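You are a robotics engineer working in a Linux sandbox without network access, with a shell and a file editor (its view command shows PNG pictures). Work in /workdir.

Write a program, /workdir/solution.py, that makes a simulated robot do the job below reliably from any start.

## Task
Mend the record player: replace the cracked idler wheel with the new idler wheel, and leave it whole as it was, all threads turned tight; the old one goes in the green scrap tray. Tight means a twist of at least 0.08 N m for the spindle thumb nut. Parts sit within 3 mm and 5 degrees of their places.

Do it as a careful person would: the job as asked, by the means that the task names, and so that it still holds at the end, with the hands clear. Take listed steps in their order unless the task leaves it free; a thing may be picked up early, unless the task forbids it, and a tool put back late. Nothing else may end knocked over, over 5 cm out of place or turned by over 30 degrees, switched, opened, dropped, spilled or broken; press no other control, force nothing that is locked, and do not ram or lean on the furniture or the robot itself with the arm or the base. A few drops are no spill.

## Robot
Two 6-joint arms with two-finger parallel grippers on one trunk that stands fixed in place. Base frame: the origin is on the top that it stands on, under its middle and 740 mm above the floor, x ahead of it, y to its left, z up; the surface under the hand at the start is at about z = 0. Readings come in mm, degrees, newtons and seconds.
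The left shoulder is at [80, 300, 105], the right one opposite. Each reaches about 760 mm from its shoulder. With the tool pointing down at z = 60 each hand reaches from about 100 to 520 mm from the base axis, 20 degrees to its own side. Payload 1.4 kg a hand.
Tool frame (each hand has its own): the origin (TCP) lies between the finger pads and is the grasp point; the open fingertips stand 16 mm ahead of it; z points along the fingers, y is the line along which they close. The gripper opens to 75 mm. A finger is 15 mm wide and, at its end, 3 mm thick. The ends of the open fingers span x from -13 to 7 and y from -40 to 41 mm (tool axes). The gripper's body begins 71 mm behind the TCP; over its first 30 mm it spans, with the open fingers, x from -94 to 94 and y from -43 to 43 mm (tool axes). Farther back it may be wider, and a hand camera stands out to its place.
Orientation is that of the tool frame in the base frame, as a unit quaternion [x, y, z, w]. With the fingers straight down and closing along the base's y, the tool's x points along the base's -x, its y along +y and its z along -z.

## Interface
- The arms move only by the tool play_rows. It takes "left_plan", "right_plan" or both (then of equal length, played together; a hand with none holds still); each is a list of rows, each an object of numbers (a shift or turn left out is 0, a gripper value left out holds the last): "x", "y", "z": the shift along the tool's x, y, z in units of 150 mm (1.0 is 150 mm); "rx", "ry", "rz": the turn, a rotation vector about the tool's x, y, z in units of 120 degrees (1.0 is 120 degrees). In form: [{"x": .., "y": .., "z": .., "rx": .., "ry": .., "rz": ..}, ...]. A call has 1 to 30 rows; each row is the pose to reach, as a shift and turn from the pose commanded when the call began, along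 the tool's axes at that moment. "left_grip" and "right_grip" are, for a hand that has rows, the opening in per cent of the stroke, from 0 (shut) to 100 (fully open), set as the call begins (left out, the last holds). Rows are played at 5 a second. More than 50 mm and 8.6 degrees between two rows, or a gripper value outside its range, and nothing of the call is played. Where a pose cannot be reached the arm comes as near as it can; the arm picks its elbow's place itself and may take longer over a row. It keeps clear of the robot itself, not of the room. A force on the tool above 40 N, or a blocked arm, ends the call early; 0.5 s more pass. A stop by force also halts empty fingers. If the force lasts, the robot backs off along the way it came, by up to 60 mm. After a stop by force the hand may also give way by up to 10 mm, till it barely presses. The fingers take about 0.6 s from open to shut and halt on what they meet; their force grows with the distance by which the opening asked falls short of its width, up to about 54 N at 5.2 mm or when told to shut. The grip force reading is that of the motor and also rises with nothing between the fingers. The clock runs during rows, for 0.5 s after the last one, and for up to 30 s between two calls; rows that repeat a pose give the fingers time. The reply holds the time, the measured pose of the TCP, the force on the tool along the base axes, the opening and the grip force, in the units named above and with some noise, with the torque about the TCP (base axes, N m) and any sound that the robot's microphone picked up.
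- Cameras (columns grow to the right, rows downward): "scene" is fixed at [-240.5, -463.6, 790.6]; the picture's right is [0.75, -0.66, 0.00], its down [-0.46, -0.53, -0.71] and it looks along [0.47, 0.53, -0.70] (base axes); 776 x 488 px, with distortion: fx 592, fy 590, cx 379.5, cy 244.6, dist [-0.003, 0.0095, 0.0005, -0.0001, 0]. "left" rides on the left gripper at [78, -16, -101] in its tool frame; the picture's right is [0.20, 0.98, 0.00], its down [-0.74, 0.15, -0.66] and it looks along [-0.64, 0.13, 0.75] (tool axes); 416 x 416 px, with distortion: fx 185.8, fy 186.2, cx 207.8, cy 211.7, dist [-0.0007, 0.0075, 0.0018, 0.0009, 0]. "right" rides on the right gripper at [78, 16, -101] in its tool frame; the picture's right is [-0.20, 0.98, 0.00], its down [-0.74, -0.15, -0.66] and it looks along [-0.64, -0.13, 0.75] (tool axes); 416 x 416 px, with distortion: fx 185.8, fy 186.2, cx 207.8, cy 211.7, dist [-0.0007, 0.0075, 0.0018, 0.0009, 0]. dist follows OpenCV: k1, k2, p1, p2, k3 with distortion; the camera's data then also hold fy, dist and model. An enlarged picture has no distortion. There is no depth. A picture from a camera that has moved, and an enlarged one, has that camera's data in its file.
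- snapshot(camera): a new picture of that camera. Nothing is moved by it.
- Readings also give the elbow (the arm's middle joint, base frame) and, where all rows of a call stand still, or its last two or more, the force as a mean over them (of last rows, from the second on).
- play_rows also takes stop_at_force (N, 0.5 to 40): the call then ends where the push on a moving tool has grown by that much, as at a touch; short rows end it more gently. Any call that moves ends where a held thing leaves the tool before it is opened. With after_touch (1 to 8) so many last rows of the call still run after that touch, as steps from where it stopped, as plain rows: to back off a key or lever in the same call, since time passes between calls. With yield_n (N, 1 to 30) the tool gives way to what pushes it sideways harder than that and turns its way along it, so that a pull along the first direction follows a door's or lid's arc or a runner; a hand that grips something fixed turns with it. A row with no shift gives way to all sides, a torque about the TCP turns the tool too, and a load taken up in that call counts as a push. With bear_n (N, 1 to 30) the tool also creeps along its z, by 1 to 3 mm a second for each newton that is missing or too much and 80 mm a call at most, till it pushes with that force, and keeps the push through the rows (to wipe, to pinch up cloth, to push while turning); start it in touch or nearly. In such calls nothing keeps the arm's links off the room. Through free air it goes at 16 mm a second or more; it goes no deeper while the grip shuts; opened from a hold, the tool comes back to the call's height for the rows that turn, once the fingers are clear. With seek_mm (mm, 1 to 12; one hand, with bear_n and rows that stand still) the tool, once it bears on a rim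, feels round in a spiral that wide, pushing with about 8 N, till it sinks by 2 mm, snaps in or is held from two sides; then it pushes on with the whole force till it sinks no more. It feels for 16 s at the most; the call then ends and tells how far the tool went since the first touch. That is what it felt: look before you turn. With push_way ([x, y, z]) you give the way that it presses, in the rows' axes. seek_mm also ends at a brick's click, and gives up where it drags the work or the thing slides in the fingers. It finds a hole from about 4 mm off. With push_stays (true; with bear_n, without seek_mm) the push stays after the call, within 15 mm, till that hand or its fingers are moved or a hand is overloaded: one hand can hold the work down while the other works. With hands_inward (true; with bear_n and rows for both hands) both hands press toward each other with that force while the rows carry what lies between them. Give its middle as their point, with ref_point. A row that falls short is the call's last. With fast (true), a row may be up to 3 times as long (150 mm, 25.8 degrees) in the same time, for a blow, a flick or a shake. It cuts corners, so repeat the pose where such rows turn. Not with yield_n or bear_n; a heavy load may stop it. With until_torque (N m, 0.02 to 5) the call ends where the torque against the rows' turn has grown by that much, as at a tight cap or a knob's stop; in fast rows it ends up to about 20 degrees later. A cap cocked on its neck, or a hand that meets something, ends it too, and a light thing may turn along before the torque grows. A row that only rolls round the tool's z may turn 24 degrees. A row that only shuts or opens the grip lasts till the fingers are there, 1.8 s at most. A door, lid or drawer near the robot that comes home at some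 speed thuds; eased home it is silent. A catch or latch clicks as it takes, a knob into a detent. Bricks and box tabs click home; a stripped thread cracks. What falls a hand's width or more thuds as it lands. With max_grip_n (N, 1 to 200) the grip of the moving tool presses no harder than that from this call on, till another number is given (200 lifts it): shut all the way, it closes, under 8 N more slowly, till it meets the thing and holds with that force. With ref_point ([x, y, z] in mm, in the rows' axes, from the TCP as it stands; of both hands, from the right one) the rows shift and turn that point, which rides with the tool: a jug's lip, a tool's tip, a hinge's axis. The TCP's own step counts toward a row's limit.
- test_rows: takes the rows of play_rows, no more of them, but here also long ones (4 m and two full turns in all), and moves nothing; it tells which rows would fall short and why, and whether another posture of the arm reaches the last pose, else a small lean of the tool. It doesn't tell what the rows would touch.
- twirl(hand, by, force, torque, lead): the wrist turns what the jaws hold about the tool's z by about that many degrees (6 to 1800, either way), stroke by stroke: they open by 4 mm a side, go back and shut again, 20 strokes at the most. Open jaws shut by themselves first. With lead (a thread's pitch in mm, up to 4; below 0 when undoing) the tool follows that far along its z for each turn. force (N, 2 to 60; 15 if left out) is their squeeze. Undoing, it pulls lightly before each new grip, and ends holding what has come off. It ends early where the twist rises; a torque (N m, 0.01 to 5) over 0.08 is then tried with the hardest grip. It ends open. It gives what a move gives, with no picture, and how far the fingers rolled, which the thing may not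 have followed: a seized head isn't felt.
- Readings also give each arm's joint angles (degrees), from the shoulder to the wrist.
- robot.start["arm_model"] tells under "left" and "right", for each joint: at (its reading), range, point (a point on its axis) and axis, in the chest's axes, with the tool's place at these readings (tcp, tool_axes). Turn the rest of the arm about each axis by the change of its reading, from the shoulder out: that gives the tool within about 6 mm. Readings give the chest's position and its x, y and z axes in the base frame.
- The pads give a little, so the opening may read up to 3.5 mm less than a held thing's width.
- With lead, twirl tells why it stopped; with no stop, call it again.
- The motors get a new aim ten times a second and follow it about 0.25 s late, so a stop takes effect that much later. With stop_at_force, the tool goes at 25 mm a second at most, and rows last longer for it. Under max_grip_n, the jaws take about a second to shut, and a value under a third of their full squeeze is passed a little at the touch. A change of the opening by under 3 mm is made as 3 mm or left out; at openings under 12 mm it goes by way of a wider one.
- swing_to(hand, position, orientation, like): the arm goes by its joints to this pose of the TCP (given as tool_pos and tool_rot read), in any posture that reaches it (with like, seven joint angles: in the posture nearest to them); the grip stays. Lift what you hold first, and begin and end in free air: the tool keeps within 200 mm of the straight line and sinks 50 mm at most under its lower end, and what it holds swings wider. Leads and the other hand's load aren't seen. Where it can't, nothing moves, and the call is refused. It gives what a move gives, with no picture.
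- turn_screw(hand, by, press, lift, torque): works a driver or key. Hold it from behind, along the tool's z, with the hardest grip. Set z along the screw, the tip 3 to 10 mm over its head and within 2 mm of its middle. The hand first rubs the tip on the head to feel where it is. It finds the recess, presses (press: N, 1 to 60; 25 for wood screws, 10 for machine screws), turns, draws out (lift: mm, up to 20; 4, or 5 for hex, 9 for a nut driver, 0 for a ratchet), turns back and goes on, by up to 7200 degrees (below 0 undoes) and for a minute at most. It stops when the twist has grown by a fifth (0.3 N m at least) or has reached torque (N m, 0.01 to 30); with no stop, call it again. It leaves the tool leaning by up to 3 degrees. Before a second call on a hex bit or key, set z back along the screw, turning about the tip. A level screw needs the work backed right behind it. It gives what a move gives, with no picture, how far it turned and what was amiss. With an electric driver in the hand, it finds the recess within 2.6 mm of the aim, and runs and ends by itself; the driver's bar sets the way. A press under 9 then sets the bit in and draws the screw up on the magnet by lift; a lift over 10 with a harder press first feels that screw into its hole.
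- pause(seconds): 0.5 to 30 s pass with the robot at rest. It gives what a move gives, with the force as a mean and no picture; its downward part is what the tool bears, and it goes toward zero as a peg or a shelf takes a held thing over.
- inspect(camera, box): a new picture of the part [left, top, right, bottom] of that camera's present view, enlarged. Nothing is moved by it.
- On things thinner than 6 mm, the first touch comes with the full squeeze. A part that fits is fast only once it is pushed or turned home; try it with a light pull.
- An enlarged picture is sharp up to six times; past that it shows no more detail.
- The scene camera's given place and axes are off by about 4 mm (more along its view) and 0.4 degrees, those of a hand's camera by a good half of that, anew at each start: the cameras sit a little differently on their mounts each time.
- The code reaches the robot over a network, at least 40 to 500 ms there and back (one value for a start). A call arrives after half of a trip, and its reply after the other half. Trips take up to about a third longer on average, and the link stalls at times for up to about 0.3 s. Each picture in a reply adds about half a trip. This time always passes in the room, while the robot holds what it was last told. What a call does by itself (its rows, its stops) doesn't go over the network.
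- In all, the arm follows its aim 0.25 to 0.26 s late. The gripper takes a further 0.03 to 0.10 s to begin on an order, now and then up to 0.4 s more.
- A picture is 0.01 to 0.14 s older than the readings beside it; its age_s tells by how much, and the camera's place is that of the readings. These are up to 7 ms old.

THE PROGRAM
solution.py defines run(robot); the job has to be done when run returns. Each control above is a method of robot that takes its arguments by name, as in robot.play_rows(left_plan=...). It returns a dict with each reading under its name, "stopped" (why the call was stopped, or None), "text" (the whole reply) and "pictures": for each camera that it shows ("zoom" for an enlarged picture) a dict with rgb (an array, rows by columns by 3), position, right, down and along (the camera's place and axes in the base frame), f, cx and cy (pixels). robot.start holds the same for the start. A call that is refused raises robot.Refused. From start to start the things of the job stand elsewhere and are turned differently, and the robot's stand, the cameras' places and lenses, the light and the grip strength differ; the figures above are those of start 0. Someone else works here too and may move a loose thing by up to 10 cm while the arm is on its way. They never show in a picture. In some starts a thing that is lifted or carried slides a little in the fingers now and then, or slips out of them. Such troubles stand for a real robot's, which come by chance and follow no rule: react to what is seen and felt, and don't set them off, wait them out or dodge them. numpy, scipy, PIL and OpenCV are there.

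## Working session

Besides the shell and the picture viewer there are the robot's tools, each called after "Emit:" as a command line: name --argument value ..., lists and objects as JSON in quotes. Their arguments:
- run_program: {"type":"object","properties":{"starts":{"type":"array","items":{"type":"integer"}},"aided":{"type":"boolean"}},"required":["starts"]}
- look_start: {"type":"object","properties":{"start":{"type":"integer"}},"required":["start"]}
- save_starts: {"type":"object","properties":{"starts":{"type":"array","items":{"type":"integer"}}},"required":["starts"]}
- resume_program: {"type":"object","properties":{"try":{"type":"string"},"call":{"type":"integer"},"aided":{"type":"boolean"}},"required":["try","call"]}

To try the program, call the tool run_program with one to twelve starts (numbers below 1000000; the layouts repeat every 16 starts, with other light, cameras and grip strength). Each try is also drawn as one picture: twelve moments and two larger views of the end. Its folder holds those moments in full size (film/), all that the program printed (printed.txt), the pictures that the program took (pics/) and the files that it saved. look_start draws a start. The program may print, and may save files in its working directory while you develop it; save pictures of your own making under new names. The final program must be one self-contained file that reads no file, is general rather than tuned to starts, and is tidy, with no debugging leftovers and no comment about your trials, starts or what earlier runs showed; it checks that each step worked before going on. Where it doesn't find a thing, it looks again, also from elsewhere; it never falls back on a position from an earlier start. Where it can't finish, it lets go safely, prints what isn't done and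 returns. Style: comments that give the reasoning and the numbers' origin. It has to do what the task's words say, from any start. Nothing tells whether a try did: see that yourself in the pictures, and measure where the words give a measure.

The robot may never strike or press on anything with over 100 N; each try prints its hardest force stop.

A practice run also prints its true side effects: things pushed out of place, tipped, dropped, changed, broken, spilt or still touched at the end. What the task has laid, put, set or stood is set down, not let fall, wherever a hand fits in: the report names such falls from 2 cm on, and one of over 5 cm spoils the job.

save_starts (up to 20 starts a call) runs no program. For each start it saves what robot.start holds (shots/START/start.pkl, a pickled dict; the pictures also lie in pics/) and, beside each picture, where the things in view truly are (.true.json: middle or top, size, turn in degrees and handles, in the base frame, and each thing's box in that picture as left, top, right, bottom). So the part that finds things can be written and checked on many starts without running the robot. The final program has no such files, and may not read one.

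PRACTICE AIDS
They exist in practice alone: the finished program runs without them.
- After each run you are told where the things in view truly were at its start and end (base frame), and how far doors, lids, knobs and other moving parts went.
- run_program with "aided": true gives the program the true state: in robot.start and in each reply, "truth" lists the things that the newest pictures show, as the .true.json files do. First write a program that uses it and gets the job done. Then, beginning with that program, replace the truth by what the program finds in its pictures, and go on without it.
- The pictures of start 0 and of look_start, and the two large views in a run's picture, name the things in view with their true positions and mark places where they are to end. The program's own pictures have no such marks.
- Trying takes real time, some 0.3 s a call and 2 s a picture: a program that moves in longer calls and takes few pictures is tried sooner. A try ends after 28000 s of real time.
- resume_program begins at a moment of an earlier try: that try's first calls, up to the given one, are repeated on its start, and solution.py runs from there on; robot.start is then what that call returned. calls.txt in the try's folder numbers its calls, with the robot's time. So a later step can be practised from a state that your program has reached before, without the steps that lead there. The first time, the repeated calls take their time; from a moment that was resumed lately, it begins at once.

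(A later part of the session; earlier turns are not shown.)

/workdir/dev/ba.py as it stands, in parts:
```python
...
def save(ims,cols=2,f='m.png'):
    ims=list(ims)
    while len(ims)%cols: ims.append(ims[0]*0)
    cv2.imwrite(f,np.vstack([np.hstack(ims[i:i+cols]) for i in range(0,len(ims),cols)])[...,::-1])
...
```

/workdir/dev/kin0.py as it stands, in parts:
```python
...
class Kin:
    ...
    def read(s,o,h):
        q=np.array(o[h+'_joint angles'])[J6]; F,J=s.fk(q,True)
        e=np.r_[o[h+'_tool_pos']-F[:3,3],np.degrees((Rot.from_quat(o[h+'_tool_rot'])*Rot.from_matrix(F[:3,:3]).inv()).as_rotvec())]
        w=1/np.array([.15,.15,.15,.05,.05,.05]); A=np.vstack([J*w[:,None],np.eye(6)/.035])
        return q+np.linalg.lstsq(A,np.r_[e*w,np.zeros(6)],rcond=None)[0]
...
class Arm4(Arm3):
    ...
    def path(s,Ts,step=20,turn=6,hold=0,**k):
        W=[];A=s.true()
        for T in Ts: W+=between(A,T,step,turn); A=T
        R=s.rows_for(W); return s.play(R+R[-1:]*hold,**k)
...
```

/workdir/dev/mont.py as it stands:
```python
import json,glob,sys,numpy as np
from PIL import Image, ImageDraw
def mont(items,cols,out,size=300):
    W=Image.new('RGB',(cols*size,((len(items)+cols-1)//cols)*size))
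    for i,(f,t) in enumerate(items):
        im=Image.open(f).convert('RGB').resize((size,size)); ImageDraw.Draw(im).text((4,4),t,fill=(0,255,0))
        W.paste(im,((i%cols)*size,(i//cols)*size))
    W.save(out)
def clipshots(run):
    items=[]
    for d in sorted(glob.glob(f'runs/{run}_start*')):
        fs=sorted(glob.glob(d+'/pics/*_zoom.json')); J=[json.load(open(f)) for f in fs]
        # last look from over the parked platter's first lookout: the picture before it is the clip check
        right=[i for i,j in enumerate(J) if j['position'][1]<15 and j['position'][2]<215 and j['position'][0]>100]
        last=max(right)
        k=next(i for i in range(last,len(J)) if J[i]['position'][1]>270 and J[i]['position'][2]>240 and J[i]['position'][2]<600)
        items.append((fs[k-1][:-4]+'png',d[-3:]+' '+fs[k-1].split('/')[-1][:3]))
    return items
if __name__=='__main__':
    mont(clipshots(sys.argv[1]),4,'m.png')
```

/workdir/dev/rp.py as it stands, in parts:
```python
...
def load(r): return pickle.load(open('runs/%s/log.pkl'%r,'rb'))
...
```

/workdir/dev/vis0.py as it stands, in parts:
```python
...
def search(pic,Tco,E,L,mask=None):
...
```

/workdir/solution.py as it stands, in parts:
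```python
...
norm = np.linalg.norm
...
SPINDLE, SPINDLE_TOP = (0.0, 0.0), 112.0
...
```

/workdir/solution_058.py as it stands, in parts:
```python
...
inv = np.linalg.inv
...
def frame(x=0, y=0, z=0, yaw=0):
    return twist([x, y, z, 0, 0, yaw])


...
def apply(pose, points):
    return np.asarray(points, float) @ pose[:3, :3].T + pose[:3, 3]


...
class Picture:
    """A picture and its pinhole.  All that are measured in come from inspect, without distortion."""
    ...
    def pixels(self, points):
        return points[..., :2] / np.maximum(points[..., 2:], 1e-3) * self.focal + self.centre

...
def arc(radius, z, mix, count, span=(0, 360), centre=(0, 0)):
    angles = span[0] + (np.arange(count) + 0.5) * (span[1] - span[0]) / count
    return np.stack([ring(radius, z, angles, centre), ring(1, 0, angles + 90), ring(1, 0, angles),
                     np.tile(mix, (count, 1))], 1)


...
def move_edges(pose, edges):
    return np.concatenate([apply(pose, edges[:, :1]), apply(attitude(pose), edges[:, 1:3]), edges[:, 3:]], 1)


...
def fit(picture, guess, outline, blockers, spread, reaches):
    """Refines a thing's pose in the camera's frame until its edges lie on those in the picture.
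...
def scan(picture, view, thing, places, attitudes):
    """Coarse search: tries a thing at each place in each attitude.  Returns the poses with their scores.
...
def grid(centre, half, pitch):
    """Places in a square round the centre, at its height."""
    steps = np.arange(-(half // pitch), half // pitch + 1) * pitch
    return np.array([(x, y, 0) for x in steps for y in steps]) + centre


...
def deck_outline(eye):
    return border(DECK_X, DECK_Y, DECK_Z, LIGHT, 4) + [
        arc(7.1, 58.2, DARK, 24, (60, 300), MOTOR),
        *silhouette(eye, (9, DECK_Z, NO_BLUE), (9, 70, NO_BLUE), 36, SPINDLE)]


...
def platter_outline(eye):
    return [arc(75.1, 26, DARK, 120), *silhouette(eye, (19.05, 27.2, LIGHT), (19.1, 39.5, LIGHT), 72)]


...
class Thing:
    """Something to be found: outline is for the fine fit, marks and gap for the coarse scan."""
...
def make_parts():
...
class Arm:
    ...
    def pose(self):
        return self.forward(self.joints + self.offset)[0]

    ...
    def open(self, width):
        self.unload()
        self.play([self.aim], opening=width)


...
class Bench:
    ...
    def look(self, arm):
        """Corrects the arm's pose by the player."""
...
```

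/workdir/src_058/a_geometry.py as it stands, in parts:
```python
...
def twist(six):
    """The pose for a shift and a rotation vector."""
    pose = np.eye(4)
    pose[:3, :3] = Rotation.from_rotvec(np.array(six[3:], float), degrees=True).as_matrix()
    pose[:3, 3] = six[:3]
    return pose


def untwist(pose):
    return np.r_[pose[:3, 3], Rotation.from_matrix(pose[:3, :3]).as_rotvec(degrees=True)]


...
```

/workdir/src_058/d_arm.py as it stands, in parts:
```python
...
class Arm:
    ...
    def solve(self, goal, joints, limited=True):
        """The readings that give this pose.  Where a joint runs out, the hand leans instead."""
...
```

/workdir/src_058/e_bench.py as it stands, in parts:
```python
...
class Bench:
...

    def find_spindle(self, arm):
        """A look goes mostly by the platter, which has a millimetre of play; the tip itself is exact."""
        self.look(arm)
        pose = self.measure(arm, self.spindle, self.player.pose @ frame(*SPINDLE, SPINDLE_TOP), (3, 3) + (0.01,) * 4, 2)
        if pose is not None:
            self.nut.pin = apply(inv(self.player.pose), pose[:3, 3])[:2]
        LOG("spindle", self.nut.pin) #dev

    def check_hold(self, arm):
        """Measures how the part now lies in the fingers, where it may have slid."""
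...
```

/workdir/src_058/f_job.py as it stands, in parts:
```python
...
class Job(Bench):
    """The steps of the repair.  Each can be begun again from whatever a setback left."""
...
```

Emit:
run_program --starts '[171]' --aided true

```text
start 171: the program ran to its end; ended at 693 s after 603 calls; force stops 0; side effects: none; picture: runs/059_start171/film.png
truly, at the start (base frame, mm): portable record player middle [198.0, 69.0, 56.0], turned -74.0 degrees; new idler wheel middle [53.0, -152.0, 5.0], turned -57.0 degrees; turntable platter middle [192.0, 101.0, 82.0], turned -74.0 degrees; spindle thumb nut middle [192.0, 101.0, 108.0], turned -74.0 degrees; scrap top [263.0, -175.0, 4.0], turned -90.0 degrees; tent card middle [428.0, -400.0, 25.0], turned -90.0 degrees; leaflet middle [503.0, 107.0, 133.0], turned -97.0 degrees; green scrap tray middle [263.0, -175.0, 11.0], turned -90.0 degrees; finished oil lamp middle [448.0, -520.0, 111.0], turned -120.0 degrees; shade ring middle [208.0, -390.0, 5.0], turned -70.0 degrees
truly, at the end (base frame, mm): portable record player middle [198.0, 69.0, 56.0], turned -74.0 degrees; turntable platter middle [192.0, 101.0, 82.0], turned -73.0 degrees; spindle thumb nut middle [192.0, 101.0, 108.0], turned -27.0 degrees; cracked idler wheel middle [255.0, -178.0, 9.0], turned -147.0 degrees; scrap top [263.0, -175.0, 4.0], turned -90.0 degrees; shade ring middle [208.0, -390.0, 5.0], turned -70.0 degrees; green scrap tray middle [263.0, -175.0, 11.0], turned -90.0 degrees; tent card middle [428.0, -400.0, 25.0], turned -90.0 degrees; lamp burner middle [81.0, -446.0, 20.0], turned 50.0 degrees; finished oil lamp middle [448.0, -520.0, 111.0], turned -120.0 degrees; china lamp font middle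 [178.0, -580.0, 48.0], turned -90.0 degrees; leaflet middle [503.0, 107.0, 133.0], turned -97.0 degrees
The record player is mended.
```

```bash
cd /workdir; cp solution_058.py solution.py; d=$(ls -d runs/*_start171 | tail -1); echo $d; awk '/CHECKPOINT 9/{p=1} p' $d/log.txt | grep -v "^[0-9]* [0-9]*s  *\(look\|player\|fit\)" | cut -c1-170 | head -90
```

```text
runs/059_start171
471 502s === CHECKPOINT 9
472 502s   turn 0 slope 0 room 12.0 10
474 506s   find thumb nut [298.54 230.69   0.  ] [(array([297., 233.,   0.]), 1.0), (array([243., 211.,   0.]), 0.65), (array([305., 240.,   0.]), 0.59)]
475 506s   measure thumb nut  share 0.79 [-0.72  0.14 -1.2   0.07  0.17  0.  ]
475 506s   found thumb nut [296.44 233.37  -0.  ] slope 0.0
476 506s   turn 90 slope 0 room 10.5 10
478 514s   measure thumb nut  share 0.89 [-0.3  -1.31 -1.16  0.25  0.35  0.  ]
480 515s   measure thumb nut  share 0.98 [ 0.01 -0.68 -0.8   0.25  0.39 -0.  ]
482 518s   measure thumb nut  share 0.94 [ 0.56 -0.19  0.02  0.05  0.18  0.  ]
482 518s reach [ 1.52  0.33  0.54  0.03 -0.08 -0.07]
484 520s   measure thumb nut  share 0.94 [-0.01  1.06 -0.01  0.03  0.1   0.  ]
484 520s reach [ 1.04 -0.14  0.45 -0.12  0.13 -0.12]
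485 522s shut thumb nut 22.3
486 522s   measure thumb nut  share 0.87 [-0.79  0.28  0.13  0.17  0.16 -0.  ]
486 522s   hold [-0.09  0.02 19.12]
487 524s lifted 16.4 of 15.0
490 528s   measure spindle  share 0.61 [ 0.91 -0.11  0.   -0.    0.   -0.  ]
490 528s spindle [0.37 0.83]
492 528s   measure thumb nut  share 0.77 [ 0.14  0.27 -0.35  0.25 -0.07  0.  ]
492 528s   hold [-0.09 -0.2  19.47] slope 1.3
495 532s   measure thumb nut  share 0.88 [ 0.16  0.23 -0.35  0.29 -0.05 -0.  ]
495 532s   hold [-0.15 -0.38 19.81] slope 0.3
495 532s align [ 0.21 -0.7   1.5  -0.28 -0.06 -0.21]
498 535s   measure thumb nut  share 0.81 [-0.04  0.06 -0.12 -0.18  0.4  -0.  ]
498 535s   hold [-0.18 -0.53 19.93] slope 0.6
498 535s entered 2.7 [ 0.15 -0.3   0.62  0.07]
499 537s === CHECKPOINT nut entered
500 540s stroke None roll -98 twist 0.05 22.5
505 546s   measure thumb nut  share 0.90 [-0.31 -0.08 -0.53 -0.02  0.02 -0.  ]
505 546s at nut z 108.81 [ 0.98  1.31 -1.14 -0.29  0.12  0.37]
506 549s shut thumb nut 23.8
507 552s stroke None roll -96 twist 0.04 23.8
512 558s   measure thumb nut  share 0.88 [-0.31  0.16 -0.57 -0.04  0.03 -0.  ]
512 558s at nut z 108.24 [-0.72  0.34 -0.87 -0.03 -0.09 -0.25]
513 561s shut thumb nut 23.4
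514 564s stroke None roll -96 twist 0.01 22.6
519 570s   measure thumb nut  share 0.85 [-0.39 -0.14 -0.23 -0.02  0.01 -0.  ]
519 570s at nut z 108.01 [ 0.72  0.39  0.01 -0.15  0.05  0.11]
520 573s shut thumb nut 23.7
521 576s stroke None roll -96 twist 0.09 23.7
526 582s   measure thumb nut  share 0.84 [-0.27  0.09 -0.87 -0.03  0.02 -0.  ]
526 582s at nut z 107.13 [-0.14 -0.43 -0.56  0.06 -0.1   0.08]
527 585s shut thumb nut 23.6
528 588s stroke None roll -96 twist 0.07 23.6
533 594s   measure thumb nut  share 0.79 [-0.5  -0.1  -0.01 -0.02  0.   -0.  ]
533 594s at nut z 107.13 [1.08 1.16 1.11 0.29 0.15 0.26]
534 597s shut thumb nut 23.1
535 600s stroke None roll -98 twist 0.02 22.6
540 606s   measure thumb nut  share 0.82 [-0.42 -0.13 -0.73 -0.02  0.   -0.  ]
540 606s at nut z 106.40 [ 0.5   0.48 -0.74 -0.03 -0.17  0.23]
541 609s shut thumb nut 23.8
542 612s stroke None roll -96 twist 0.06 23.8
547 618s   measure thumb nut  share 0.85 [-0.45 -0.16 -0.45 -0.01  0.   -0.  ]
547 618s at nut z 105.95 [-0.18  0.13 -0.54 -0.12 -0.17 -0.01]
548 621s shut thumb nut 23.2
549 624s stroke None roll -96 twist 0.03 22.5
554 630s   measure thumb nut  share 0.83 [-0.5  -0.19 -0.42 -0.01 -0.   -0.  ]
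554 630s at nut z 105.52 [-0.83  0.35 -1.39  0.07  0.2  -0.14]
555 633s shut thumb nut 23.7
556 636s stroke None roll -96 twist 0.10 23.6
561 642s   measure thumb nut  share 0.82 [-0.55 -0.28 -0.51 -0.01 -0.   -0.  ]
561 642s at nut z 105.01 [ 0.89  0.28 -0.78 -0.01  0.08  0.05]
562 645s shut thumb nut 23.7
563 646s stroke None roll 85 twist 0.04 23.7
564 647s stroke None roll 65 twist 0.05 23.7
565 648s stroke None roll 48 twist 0.06 23.7
566 649s stroke None roll 29 twist 0.07 23.7
567 650s stroke None roll 12 twist 0.06 23.7
568 651s stroke None roll -6 twist 0.06 23.7
569 652s stroke None roll -24 twist 0.05 23.7
570 653s stroke None roll -42 twist 0.05 23.7
571 654s stroke None roll -62 twist 0.05 23.7
572 655s stroke None roll -79 twist 0.02 23.7
573 656s stroke None roll -97 twist 0.06 23.6
578 662s   measure thumb nut  share 0.80 [-0.49 -0.21 -0.65 -0.01  0.   -0.  ]
578 662s at nut z 104.36 [ 0.02 -0.64 -0.16  0.1  -0.05  0.16]
579 665s shut thumb nut 22.3
580 666s stroke None roll 85 twist 0.03 22.3
581 667s stroke None roll 65 twist 0.07 22.3
582 668s stroke None roll 48 twist 0.05 22.3
583 669s stroke None roll 30 twist 0.01 22.3
584 670s stroke None roll 11 twist 0.07 22.3
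585 671s stroke None roll -6 twist 0.04 22.3
586 672s stroke None roll -24 twist 0.06 22.3
587 673s stroke None roll -42 twist 0.07 22.3
588 674s stroke None roll -60 twist 0.10 22.3
589 675s stroke None roll -78 twist 0.19 22.3
590 676s stroke None roll -96 twist 0.41 23.7
595 681s   measure thumb nut  share 0.81 [-0.56 -0.36 -0.41  0.   -0.01 -0.  ]
595 681s at nut z 103.96 [ 0.52  0.33 -0.45  0.11  0.1  -0.03]
```

```bash
cd /workdir; python3 - <<'E'
import sys,glob,json,numpy as np
sys.path.insert(0,'/workdir')
import solution_058 as S
from PIL import Image
np.set_printoptions(precision=1,suppress=True,linewidth=200)
def pic(f):
    j=json.load(open(f)); j['rgb']=np.array(Image.open(f[:-4]+'png').convert('RGB')); return S.Picture(j),j
fs=[f for f in sorted(glob.glob('runs/058_start171/pics/*_zoom.json')) if 505<int(f.split('/')[-1][:3])<736]
player=S.frame(192.3,100.7,0,-74)
def outline(eye):
    e=S.deck_outline(eye); place=np.array([0,0,62.])
    return e+[S.move_edges(S.frame(*place),a) for a in S.platter_outline(eye-place)]
corr=None; nutc=None
for f in fs:
    p,j=pic(f); n=f.split('/')[-1][:3]
    if j['f']<500:
        guess=S.inv(p.pose)@player if corr is None else S.inv(p.pose)@corr
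        if corr is None:
            best=None
            for hub,_ in S.scan(p,S.inv(p.pose),S.make_parts()[1],S.grid(np.array([192,101,62.]),30,2),S.FLAT):
                g=S.inv(p.pose)@S.frame(*hub[:2,3],0,-74)
                r=S.fit(p,g,outline,[],(15,15,15,4,4,4),(16,12,8,5,3,3))
                if best is None or r[1]>best[1]: best=r
            guess=best[0]
        seen,sh=S.fit(p,guess,outline,[],(3,3,3,.7,.7,.7),(8,5,3,3))
        corr=p.pose@seen; look=(seen,sh)
    else:
        if int(n)<511: continue
        if nutc is None: nutc=look[0]@S.frame(0,0,142)
        best=max((S.fit(p,nutc@S.frame(dx,dy,dz),S.nut_outline,[],(2,2,2,.5,.5,.01),(20,12,8,5,3)) for dx,dy,dz in ([(0,0,0)] if n!='511' else [(a,b,c) for a in(-3,0,3) for b in (-3,0,3) for c in (-3,3)])),key=lambda r:r[1])
        nutc=best[0]; rel=S.inv(look[0])@nutc
        print(n,'cam',np.array(j['position']),'nut',rel[:3,3],'sh %.2f %.2f'%(look[1],best[1]))
E
```

```text
511 cam [140.7  37.6 268. ] nut [  1.7  -1.2 142.1] sh 0.57 0.80
514 cam [139.1  31.  238. ] nut [  3.4  -2.9 114.8] sh 0.46 0.86
517 cam [137.6  33.3 235.8] nut [  3.1  -3.2 112.1] sh 0.42 0.90
520 cam [140.   32.  247.1] nut [  2.8  -3.5 123.5] sh 0.47 0.86
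523 cam [140.2  32.1 236.9] nut [  2.3  -3.7 113.3] sh 0.46 0.88
526 cam [140.5  31.7 239.7] nut [  3.1  -3.2 116.2] sh 0.48 0.91
529 cam [137.8  35.3 236.8] nut [  2.3  -3.7 112.3] sh 0.42 0.86
532 cam [139.8  32.6 247.2] nut [  2.8  -2.3 124.1] sh 0.49 0.88
535 cam [141.3  32.4 238.5] nut [  3.1  -2.4 115.1] sh 0.48 0.91
538 cam [139.2  35.5 237.1] nut [  3.1  -2.5 112.3] sh 0.43 0.89
542 cam [140.7  33.3 247.3] nut [  2.4  -1.8 123.9] sh 0.51 0.89
545 cam [138.2  31.2 239.3] nut [  3.4  -4.4 115.9] sh 0.47 0.90
548 cam [137.7  31.6 235.9] nut [  3.3  -4.6 112.3] sh 0.44 0.89
551 cam [138.9  31.2 247.3] nut [  3.9  -4.4 123.6] sh 0.50 0.88
554 cam [140.   33.1 240.7] nut [  2.7  -3.7 116.9] sh 0.49 0.89
557 cam [137.5  35.  235.9] nut [  2.3  -3.7 112.2] sh 0.42 0.85
560 cam [139.9  33.6 245.8] nut [  2.3  -3.  122.8] sh 0.49 0.88
563 cam [141.   31.4 238.1] nut [  3.8  -2.5 114.8] sh 0.48 0.89
566 cam [140.4  33.6 236.8] nut [  3.9  -2.5 112.3] sh 0.43 0.91
569 cam [141.   30.4 246.7] nut [  4.8  -2.5 123.5] sh 0.51 0.88
572 cam [141.   34.4 240.1] nut [  2.9  -1.8 116.1] sh 0.47 0.91
576 cam [143.7  33.8 238.9] nut [  2.5  -0.3 115. ] sh 0.47 0.90
579 cam [140.8  35.  241.1] nut [  1.6  -0.8 117. ] sh 0.49 0.88
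582 cam [139.6  33.7 238.8] nut [  1.2  -2.6 114.9] sh 0.48 0.91
585 cam [141.4  33.8 240.1] nut [  2.6  -1.4 116.4] sh 0.46 0.90
588 cam [142.1  34.9 233.5] nut [  0.9   0.6 108.9] sh 0.40 0.89
591 cam [140.9  30.1 243.5] nut [  2.5   0.3 120. ] sh 0.51 0.79
594 cam [134.2  26.8 238.2] nut [  4.2  -5.6 115.7] sh 0.44 0.86
597 cam [135.2  26.1 237.4] nut [  3.5  -5.7 115.9] sh 0.47 0.86
600 cam [132.7  28.3 233.7] nut [  3.7  -5.8 112.1] sh 0.41 0.86
609 cam [133.9  32.4 263.2] nut [  2.5  -4.5 141.6] sh 0.56 0.77
611 cam [133.9  32.4 263.1] nut [  2.3  -4.6 141.7] sh 0.57 0.76
614 cam [135.6  28.8 234.3] nut [  3.3  -4.  113.4] sh 0.45 0.85
617 cam [136.3  27.9 236.5] nut [  4.1  -2.9 115.8] sh 0.45 0.85
620 cam [134.6  28.6 237.9] nut [  3.5  -3.7 117.2] sh 0.44 0.86
623 cam [135.   28.9 232.8] nut [  3.4  -5.1 113.4] sh 0.42 0.79
626 cam [139.2  30.1 244. ] nut [  3.4  -3.1 123.4] sh 0.46 0.86
629 cam [139.5  32.3 238.6] nut [  2.2  -2.7 116.5] sh 0.45 0.84
632 cam [137.6  31.3 238.6] nut [  2.5  -3.2 115.9] sh 0.46 0.83
635 cam [136.9  30.1 238.6] nut [  4.2  -4.8 115.3] sh 0.47 0.86
638 cam [138.6  32.4 238.8] nut [  3.2  -3.4 115.5] sh 0.47 0.89
641 cam [136.8  32.  234.8] nut [  2.7  -3.5 112.7] sh 0.44 0.86
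645 cam [139.   29.4 244.3] nut [  4.2  -2.6 122.5] sh 0.49 0.85
648 cam [139.   31.  238.2] nut [  3.3  -3.  115.5] sh 0.47 0.86
651 cam [137.4  33.7 236. ] nut [  2.6  -3.2 112.4] sh 0.41 0.90
654 cam [139.4  32.  246.6] nut [  2.7  -3.2 123.4] sh 0.50 0.88
657 cam [137.8  30.9 239.6] nut [  3.3  -3.4 115.5] sh 0.47 0.88
660 cam [136.9  30.9 239.4] nut [  3.5  -4.3 115.3] sh 0.47 0.89
663 cam [135.4  31.8 236.1] nut [  3.1  -4.7 112.5] sh 0.41 0.88
666 cam [137.7  29.9 245. ] nut [  4.2  -4.7 121.7] sh 0.48 0.89
669 cam [136.7  32.6 238.4] nut [  2.   -5.5 114.9] sh 0.43 0.86
672 cam [137.6  32.6 239.7] nut [  2.4  -4.8 116.2] sh 0.47 0.86
675 cam [137.3  33.2 240. ] nut [  2.   -4.5 116.5] sh 0.46 0.89
678 cam [137.3  32.8 235.2] nut [  2.   -4.4 112.4] sh 0.43 0.85
681 cam [139.3  32.1 243.9] nut [  2.1  -3.1 121.7] sh 0.46 0.88
685 cam [140.2  31.3 239.6] nut [  4.5  -1.5 116.4] sh 0.47 0.90
688 cam [140.4  31.2 238.8] nut [  3.4  -2.4 114.9] sh 0.47 0.86
691 cam [140.2  30.9 240.3] nut [  4.5  -2.3 116.4] sh 0.48 0.88
694 cam [138.2  32.4 236.5] nut [  4.2  -2.5 112.5] sh 0.43 0.88
697 cam [139.9  30.7 245.1] nut [  4.3  -2.7 121.4] sh 0.49 0.88
700 cam [139.3  32.6 238.9] nut [  2.8  -3.3 114.8] sh 0.48 0.88
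703 cam [140.8  34.  239.1] nut [  1.5  -2.  115.6] sh 0.46 0.86
706 cam [140.   33.6 239.7] nut [  2.1  -1.4 116. ] sh 0.47 0.88
709 cam [138.5  34.8 233.3] nut [  0.6   0.7 109.4] sh 0.47 0.90
712 cam [138.8  30.3 243.1] nut [  2.2   0.7 120.1] sh 0.48 0.77
715 cam [132.8  27.2 238.2] nut [  4.1  -5.4 115.5] sh 0.43 0.88
718 cam [132.1  27.1 233.4] nut [  5.   -7.3 113.2] sh 0.39 0.80
727 cam [136.3  35.8 265.1] nut [  2.1  -3.4 143.1] sh 0.54 0.73
729 cam [136.3  35.8 265.1] nut [  1.9  -3.2 142.9] sh 0.54 0.77
732 cam [142.2  34.1 236. ] nut [  1.2   1.1 113.3] sh 0.50 0.74
735 cam [140.6  36.4 233.9] nut [  0.4   0.4 109.7] sh 0.52 0.90
```

```bash
cd /workdir; python3 - <<'E'
import glob,re,numpy as np
rows=[]
for f in sorted(glob.glob('runs/0[2-5]*/log.txt')):
    L=open(f).read().split('\n')
    for i,l in enumerate(L):
        m=re.search(r'measure spindle\s+share ([\d.]+) \[\s*([-\d.]+)\s+([-\d.]+)',l)
        if m:
            ent=[x for x in L[i:i+120] if 'entered' in x and 'CHECK' not in x][:3]
            k=next((n for n,x in enumerate(L[i:i+400]) if 'nut entered' in x),None)
            tries=sum('entered' in x and 'CHECK' not in x for x in L[i:i+k]) if k else -1
            rows.append((f[5:-8],*map(float,m.groups()),tries))
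A=np.array([r[1:] for r in rows]); print(len(A))
r=np.hypot(A[:,1],A[:,2]); ok=A[:,0]>.6
print('share pct',np.percentile(A[:,0],[0,10,25,50,75,100]),'accepted',ok.mean())
print('r accepted',np.percentile(r[ok],[50,75,90,95,100]))
print('tries accepted',np.bincount(A[ok,3].astype(int).clip(0)),'rejected',np.bincount(A[~ok,3].astype(int).clip(0)))
for x,rr in zip(rows,r):
    if (rr>1.6 and x[1]>.6) or x[4]>1: print(x,round(rr,1))
E
cat > dev/sp.py <<'E'
import sys,glob,json,numpy as np
sys.path.insert(0,'/workdir')
import solution_058 as S
from PIL import Image, ImageDraw
np.set_printoptions(precision=1,suppress=True,linewidth=200)
def pic(f):
    j=json.load(open(f)); j['rgb']=np.array(Image.open(f[:-4]+'png').convert('RGB')); return S.Picture(j),j
def outline(eye):
    e=S.deck_outline(eye); place=np.array([0,0,62.])
    return e+[S.move_edges(S.frame(*place),a) for a in S.platter_outline(eye-place)]
def look(p,xy,yaw):
    best=None
    for hub,_ in S.scan(p,S.inv(p.pose),S.make_parts()[1],S.grid(np.array([*xy,62.]),30,2),S.FLAT):
        r=S.fit(p,S.inv(p.pose)@S.frame(*hub[:2,3],0,yaw),outline,[],(15,15,15,4,4,4),(16,12,8,5,3,3))
        if best is None or r[1]>best[1]: best=r
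    return S.fit(p,best[0],outline,[],(3,3,3,.7,.7,.7),(8,5,3,3))[0]
if __name__=='__main__':
    tiles=[]
    for a,b in (('507','508'),('608','609'),('726','727')):
        p,_=pic(f'runs/058_start171/pics/{a}_zoom.json'); seen=look(p,(192,101),-74)
        z,j=pic(f'runs/058_start171/pics/{b}_zoom.json')
        view=seen; guess=S.frame(0,0,112)
        th=S.Thing("spindle", 8, S.spindle_outline, [S.arc(3, 0, -S.YELLOW, 12)], 1.5, [])
        mm=S.apply(view,guess[:3,3])[2]/z.focal[0]
        starts=[guess]+[q for q,_ in S.scan(z,view,th,S.grid(guess[:3,3],2,1),[np.eye(4)])[:1]]
        reaches=np.maximum(np.array([3,2,1.3,1,1])/mm,3)
        im=Image.fromarray(j['rgb']); d=ImageDraw.Draw(im)
        for st,c in zip(starts,('red','lime')):
            s,sh=S.fit(z,view@st,th.outline,[],np.multiply((3,3,.01,.01,.01,.01),mm/.4),reaches)
            print(b,st[:2,3],(S.inv(view)@s)[:3,3],round(sh,2))
            for u in z.pixels(S.apply(s,np.vstack(th.outline(S.inv(s)[:3,3]))[:,0])): d.ellipse([u[0]-1,u[1]-1,u[0]+1,u[1]+1],fill=c)
        w=im.size[0]; tiles.append(im.crop((w*.3,w*.25,w*.7,w*.65)).resize((450,450)))
    W=Image.new('RGB',(1350,450)); [W.paste(t,(450*i,0)) for i,t in enumerate(tiles)]; W.save('m.png')
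E
python3 dev/sp.py
```

```text
73
share pct [0.59 0.61 0.61 0.66 0.68 0.89] accepted 0.9178082191780822
r accepted [0.76367532 0.91855662 1.1077934  1.17089281 1.63110392]
tries accepted [ 0 66  1] rejected [0 5 1]
('030_start113', 0.59, 1.33, -0.37, 2) 1.4
('044_start131', 0.64, 0.96, -0.02, 2) 1.0
('044_start137', 0.61, 1.34, 0.93, 1) 1.6
508 [0. 0.] [  0.5   0.6 112. ] 0.59
508 [1. 0.] [  0.5   0.6 112. ] 0.59
609 [0. 0.] [  0.4  -0.3 112. ] 0.57
609 [ 1. -2.] [  0.4  -0.3 112. ] 0.55
727 [0. 0.] [  0.6   0.7 112. ] 0.61
727 [0. 2.] [  0.6   0.7 112. ] 0.61
```

View /workdir/m.png

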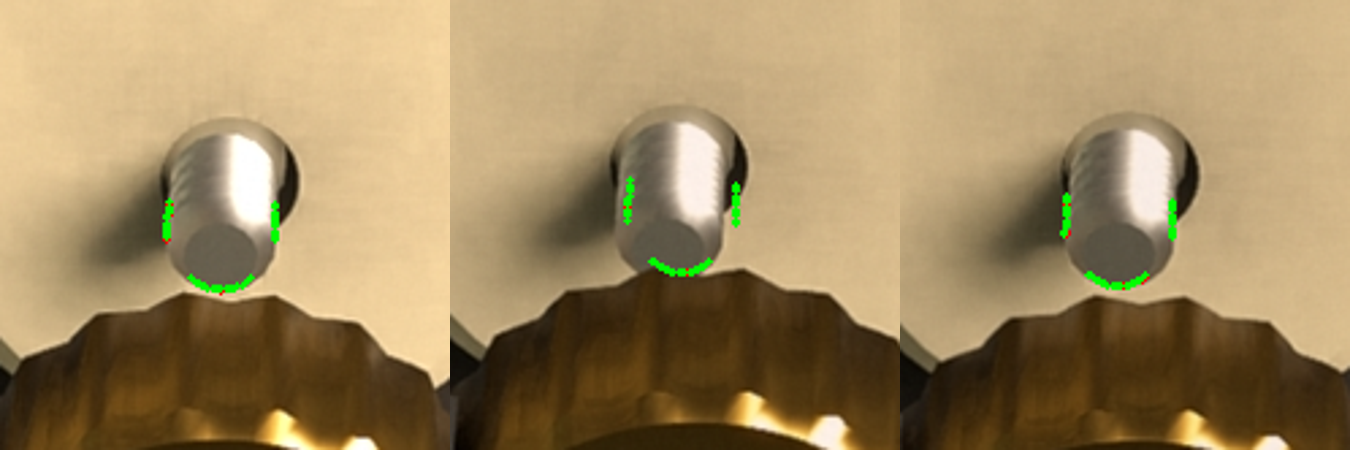

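```bash
cd /workdir; python3 - <<'E'
import sys; sys.path.insert(0,'dev')
from sp import *
p,_=pic('runs/058_start171/pics/507_zoom.json'); view=look(p,(192,101),-74)
z,j=pic('runs/058_start171/pics/508_zoom.json')
mm=S.apply(view,[0,0,112])[2]/z.focal[0]; reaches=np.maximum(np.array([3,2,1.3,1,1])/mm,3)
for st in S.grid(np.array([0,0,112.]),2,1):
    s,sh=S.fit(z,view@S.frame(*st),S.spindle_outline,[],np.multiply((3,3,.01,.01,.01,.01),mm/.4),reaches)
    print(st[:2],(S.inv(view)@s)[:2,3],round(sh,2),end=' | ')
E
python3 - <<'E'
p='/workdir/src/e_bench.py'; s=open(p).read()
i=s.index('    def find_spindle'); print(s[i:i+900])
E
```

```text
[-2. -2.] [-2.4 -1.9] 0.16 | [-2. -1.] [0.4 0.5] 0.59 | [-2.  0.] [0.5 0.5] 0.59 | [-2.  1.] [0.5 0.5] 0.59 | [-2.  2.] [0.5 0.6] 0.59 | [-1. -2.] [-2.3 -2. ] 0.23 | [-1. -1.] [0.5 0.5] 0.61 | [-1.  0.] [0.5 0.6] 0.59 | [-1.  1.] [0.5 0.6] 0.59 | [-1.  2.] [0.5 0.6] 0.59 | [ 0. -2.] [0.4 0.5] 0.61 | [ 0. -1.] [0.5 0.5] 0.59 | [0. 0.] [0.5 0.6] 0.59 | [0. 1.] [0.5 0.6] 0.59 | [0. 2.] [0.5 0.6] 0.59 | [ 1. -2.] [0.5 0.5] 0.59 | [ 1. -1.] [0.5 0.6] 0.59 | [1. 0.] [0.5 0.6] 0.59 | [1. 1.] [0.5 0.6] 0.59 | [1. 2.] [0.5 0.6] 0.59 | [ 2. -2.] [0.5 0.5] 0.59 | [ 2. -1.] [0.5 0.6] 0.59 | [2. 0.] [0.5 0.6] 0.59 | [2. 1.] [0.5 0.6] 0.59 | [2. 2.] [0.5 0.6] 0.59 |     def find_spindle(self, arm):
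        """A look goes mostly by the platter, which has a millimetre of play; the tip itself is exact."""
        self.look(arm)
        pose = self.measure(arm, self.spindle, self.player.pose @ frame(*SPINDLE, SPINDLE_TOP), (3, 3) + (0.01,) * 4, 2)
        if pose is not None:
            self.nut.pin = apply(inv(self.player.pose), pose[:3, 3])[:2]
        LOG("spindle", self.nut.pin) #dev

    def check_hold(self, arm):
        """Measures how the part now lies in the fingers, where it may have slid."""
        part = arm.part
        pose = self.measure(arm, part, arm.pose @ arm.hold, (1, 1, 1, 1, 1, 0.01), 8)
        if pose is not None:
            arm.hold = inv(arm.pose) @ pose
            LOG("  hold", (inv(arm.hold))[:3, 3], "slope %.1f" % slope(pose)) #dev
        return pose is not None

    def scene_guesses(self, thing, arm):
        """Where
```

```bash
cd /workdir; cat > dev/rp171.py <<'E'
import sys,glob,json,pickle,numpy as np,importlib
sys.path.insert(0,'/workdir')
S=importlib.import_module(sys.argv[1])
from PIL import Image
np.set_printoptions(precision=1,suppress=True,linewidth=200)
old=pickle.load(open('runs/059_start171/log.pkl','rb'))
def shot(n):
    f=f'runs/058_start171/pics/{n:03d}_zoom.json'; j=json.load(open(f)); j['rgb']=np.array(Image.open(f[:-4]+'png').convert('RGB')); return j
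class R:
    start=old['calls'][0][2]; Refused=Exception; q=[]
    def inspect(s,**k): return {'pictures':{'zoom':shot(s.q.pop(0))}}
r=R(); job=S.Job(r); arm=job.arms['left']; given=arm.mount.copy()
n,(tag,st)=[(k,v) for k,v in old['cp'].items() if v[0]==9][0]
things={t.name:t for t in (job.player,job.tray,*job.parts)}
for k,v in st['things'].items(): things[k].__dict__.update(v)
for k,v in st['arms'].items(): job.arms[k].__dict__.update(v); job.arms[k].part=None
job.player_seen=True
st2=[v for k,v in old['cp'].items() if v[0]=='nut entered'][0][1]
arm.joints=st2['arms']['left']['joints']; arm.width=22.3
arm.part=job.nut; job.nut.pose=None; arm.hold=st2['arms']['left']['hold']
def goto(n):
    tool=S.Picture(shot(n)).pose@given; off=arm.offset; arm.offset=np.zeros(6)
    arm.joints=arm.solve(tool,arm.joints,limited=False); arm.offset=off
orig=job.fit_player
def fp(*a):
    o=orig(*a); print('   look share %.2f moved'%o[1],S.untwist(S.inv(a[2])@o[0]),end=''); return o
job.fit_player=fp
nums=sorted(int(f.split('/')[-1][:3]) for f in glob.glob('runs/058_start171/pics/*_zoom.json'))
nums=[k for k in nums if 507<=k<=735]
for a,b in zip(nums[::2],nums[1::2]):
    if a in(507,608,726): arm.offset=arm.surveyed
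    goto(a); r.q=[a,b]
    if a in (507,608,726):
        job.find_spindle(arm); print(' ',a,'PIN',np.array(job.nut.pin))
    else:
        job.look(arm); ok=job.check_hold(arm)
        print(' ',a,ok,'nut',(S.inv(job.player.pose)@arm.pose@arm.hold)[:3,3],'hold',arm.hold[:3,3])
    if a>int(sys.argv[2]): break
E
python3 dev/rp171.py solution_058 615
```

```text
   look share 0.92 moved [-0.9 -1.1 -0.5 -0.1  0.6 -0.2]  507 PIN [0. 0.]
   look share 0.87 moved [-0.9  0.3  0.2  0.2  0.6  0. ]  509 True nut [  0.5  -0.1 141.4] hold [ 0.4  0.2 19.8]
   look share 0.90 moved [-0.4  0.2 -0.7 -0.   0.3 -0.1]  513 True nut [  2.2  -2.3 114.6] hold [ 0.5  0.2 19.6]
   look share 0.88 moved [-0.1  0.6 -0.   0.   0.   0.1]  516 True nut [  1.8  -2.8 112.4] hold [ 0.7  0.1 19.4]
   look share 0.86 moved [-0.4 -0.3  0.4 -0.1  0.1  0.3]  519 True nut [  1.5  -2.8 123.4] hold [ 0.8  0.1 19.3]
   look share 0.89 moved [ 0.1  0.3 -0.1 -0.  -0.1  0. ]  522 True nut [  1.1  -3.3 113.5] hold [ 0.9  0.1 19.2]
   look share 0.92 moved [ 0.1 -0.2 -0.1  0.  -0.  -0.1]  525 True nut [  1.8  -2.5 116.2] hold [ 0.7  0.1 19.4]
   look share 0.92 moved [ 0.3  0.2  0.   0.  -0.   0. ]  528 True nut [  1.   -3.2 112.4] hold [ 0.8  0.1 19.3]
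   look share 0.88 moved [-0.7 -0.6  0.   0.1  0.1 -0.2]  531 True nut [  1.4  -1.6 124. ] hold [ 0.9  0.1 19.2]
   look share 0.88 moved [ 0.1  0.7 -0.2 -0.1 -0.   0.1]  534 True nut [  1.9  -1.9 115.3] hold [ 1.   0.  19.1]
   look share 0.90 moved [ 0.1  0.   0.3  0.  -0.1  0. ]  537 True nut [  1.7  -1.9 112.4] hold [ 0.8  0.1 19.3]
   look share 0.89 moved [-0.3 -0.4 -0.1  0.1  0.1 -0.2]  541 True nut [  1.   -1.1 123.7] hold [ 0.9  0.  19.2]
   look share 0.90 moved [ 0.4 -0.1 -0.2 -0.   0.  -0. ]  544 True nut [  2.   -3.7 115.8] hold [ 0.7  0.1 19.4]
   look share 0.89 moved [ 0.2  0.1 -0.1 -0.   0.   0.1]  547 True nut [  2.   -4.1 112.5] hold [ 0.8  0.1 19.3]
   look share 0.88 moved [-0.9  0.   0.6  0.   0.1  0. ]  550 True nut [  2.6  -3.7 123.5] hold [ 0.9  0.  19.2]
   look share 0.91 moved [ 0.1  1.4  0.1  0.  -0.1  0.2]  553 True nut [  1.5  -3.2 117.1] hold [ 0.9  0.  19.1]
   look share 0.90 moved [ 0.3 -0.3 -0.6  0.   0.1 -0.1]  556 True nut [  1.1  -3.4 112.7] hold [ 1.  0. 19.]
   look share 0.87 moved [-0.5 -0.2  0.3 -0.1 -0.   0. ]  559 True nut [  1.   -2.5 122.9] hold [ 1.1  0.  18.9]
   look share 0.89 moved [ 0.6 -1.  -0.3 -0.1 -0.   0. ]  562 True nut [  2.6  -2.  114.8] hold [ 0.9  0.1 19.2]
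   look share 0.91 moved [ 0.3  0.7  0.3  0.1 -0.   0. ]  565 True nut [  2.7  -2.  112.3] hold [ 0.7  0.1 19.3]
   look share 0.89 moved [-0.4 -0.8 -0.4  0.1  0.1 -0.3]  568 True nut [  3.5  -1.8 123.4] hold [ 0.8  0.  19.2]
   look share 0.89 moved [-0.1  1.3  0.7  0.  -0.1  0.2]  571 True nut [  1.7  -1.3 116.3] hold [ 0.9  0.  19.1]
   look share 0.87 moved [ 0.3 -0.1 -0.1 -0.  -0.   0. ]  575 True nut [  1.2   0.4 114.8] hold [ 0.7  0.1 19.4]
   look share 0.88 moved [ 0.4 -1.   0.1  0.1  0.1 -0.3]  578 True nut [  0.2  -0.1 117. ] hold [ 0.8  0.1 19.2]
   look share 0.92 moved [-0.2 -0.1  0.2  0.  -0.  -0.1]  581 True nut [ -0.   -2.1 114.8] hold [ 0.9  0.  19.2]
   look share 0.86 moved [-0.1  1.2 -0.1 -0.1 -0.1  0.2]  584 True nut [  1.3  -0.7 116.1] hold [ 0.7  0.1 19.4]
   look share 0.90 moved [ 0.2 -1.  -0.6 -0.1  0.1 -0. ]  587 True nut [  0.1   0.7 109.5] hold [ 0.1  0.1 19.4]
   look share 0.90 moved [-0.6 -0.8  0.4  0.1  0.  -0.2]  590 True nut [  1.9   0.4 120.5] hold [ 0.1  0.1 19.7]
   look share 0.90 moved [ 0.5  0.7 -0.2  0.1  0.   0.1]  593 True nut [  3.3  -5.4 116.2] hold [ 0.   0.1 19.9]
   look share 0.91 moved [-0.1 -0.   0.1 -0.   0.   0. ]  596 True nut [  2.4  -5.3 116. ] hold [ 0.2  0.1 19.7]
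   look share 0.90 moved [ 0.2 -0.1 -0.6 -0.   0.  -0.1]  599 True nut [  2.5  -5.6 112.7] hold [ 0.3 -0.  19.6]
   look share 0.91 moved [-1.3 -0.1 -0.7 -0.2  0.6 -0.1]  608 PIN [0. 0.]
   look share 0.87 moved [-0.6  0.2  0.1  0.1  0.5  0.1]  610 True nut [  1.2  -3.7 141.3] hold [ 0.4 -0.  19.4]
   look share 0.90 moved [-0.7 -0.2 -0.4  0.1  0.3 -0.2]  613 True nut [  2.2  -3.7 113.7] hold [ 0.6 -0.1 19.4]
   look share 0.88 moved [ 0.1 -0.2  0.5  0.1 -0.1 -0.1]  616 True nut [  3.   -2.5 116. ] hold [ 0.6 -0.1 19.2]
```

```bash
cd /workdir; sed '/^nums=sorted/,$d' dev/rp171.py > dev/rp171b.py; cat >> dev/rp171b.py <<'E'
job.fit_player=orig
rng=np.random.default_rng(0); out=[]
m0=arm.mount.copy()
for k in range(60):
    arm.offset=arm.surveyed+rng.normal(0,.3,6); goto(507); r.q=[507,508]; job.nut.pin=(9,9)
    arm.mount=m0@S.twist(rng.normal(0,[.3,.3,.3,.05,.05,.05]))
    job.find_spindle(arm); out.append(tuple(np.round(job.nut.pin,0)))
from collections import Counter
print(Counter((float(a),float(b)) for a,b in out))
E
python3 dev/rp171b.py solution_058
```

```text
Counter({(2.0, -3.0): 24, (9.0, 9.0): 20, (0.0, 1.0): 16})
```

```bash
cd /workdir; python3 - <<'E'
p='src/e_bench.py'; s=open(p).read()
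old='''        if pose is not None:
            self.nut.pin = apply(inv(self.player.pose), pose[:3, 3])[:2]
'''
new='''        tip = SPINDLE if pose is None else apply(inv(self.player.pose), pose[:3, 3])[:2]
        # Farther off than that play explains, the outline has slid along the spindle's sides.
        self.nut.pin = tip if norm(tip) < 2 else SPINDLE
'''
assert s.count(old)==1; open(p,'w').write(s.replace(old,new))
E
sh dev/mk.sh final; awk 'length>120 {print FILENAME": "FNR": "$0}' solution.py; grep -n 'LOG\|CHECKPOINT\|#dev' solution.py; diff solution_058.py solution.py; cp solution.py solution_060.py; python3 dev/rp171b.py solution_060
python3 - <<'E'
import sys; sys.path.insert(0,'/workdir/dev')
from mont import mont
import glob
fs=[f for f in sorted(glob.glob('/workdir/runs/058_start173/pics/*_zoom.png')) if 335<int(f.split('/')[-1][:3])<346][-2:]
fs+=[f for f in sorted(glob.glob('/workdir/runs/058_start178/pics/*_zoom.png')) if int(f.split('/')[-1][:3]) in (375,382,410,418)]
mont([(f,f.split('/')[-3][-3:]+' '+f.split('/')[-1][:3]) for f in fs],6,'/workdir/m.png',240)
E
```

```text
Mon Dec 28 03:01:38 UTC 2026
1099,1100c1099,1101
<         if pose is not None:
<             self.nut.pin = apply(inv(self.player.pose), pose[:3, 3])[:2]
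---
>         tip = SPINDLE if pose is None else apply(inv(self.player.pose), pose[:3, 3])[:2]
>         # Farther off than that play explains, the outline has slid along the spindle's sides.
>         self.nut.pin = tip if norm(tip) < 2 else SPINDLE
Counter({(0.0, 0.0): 44, (0.0, 1.0): 16})
```

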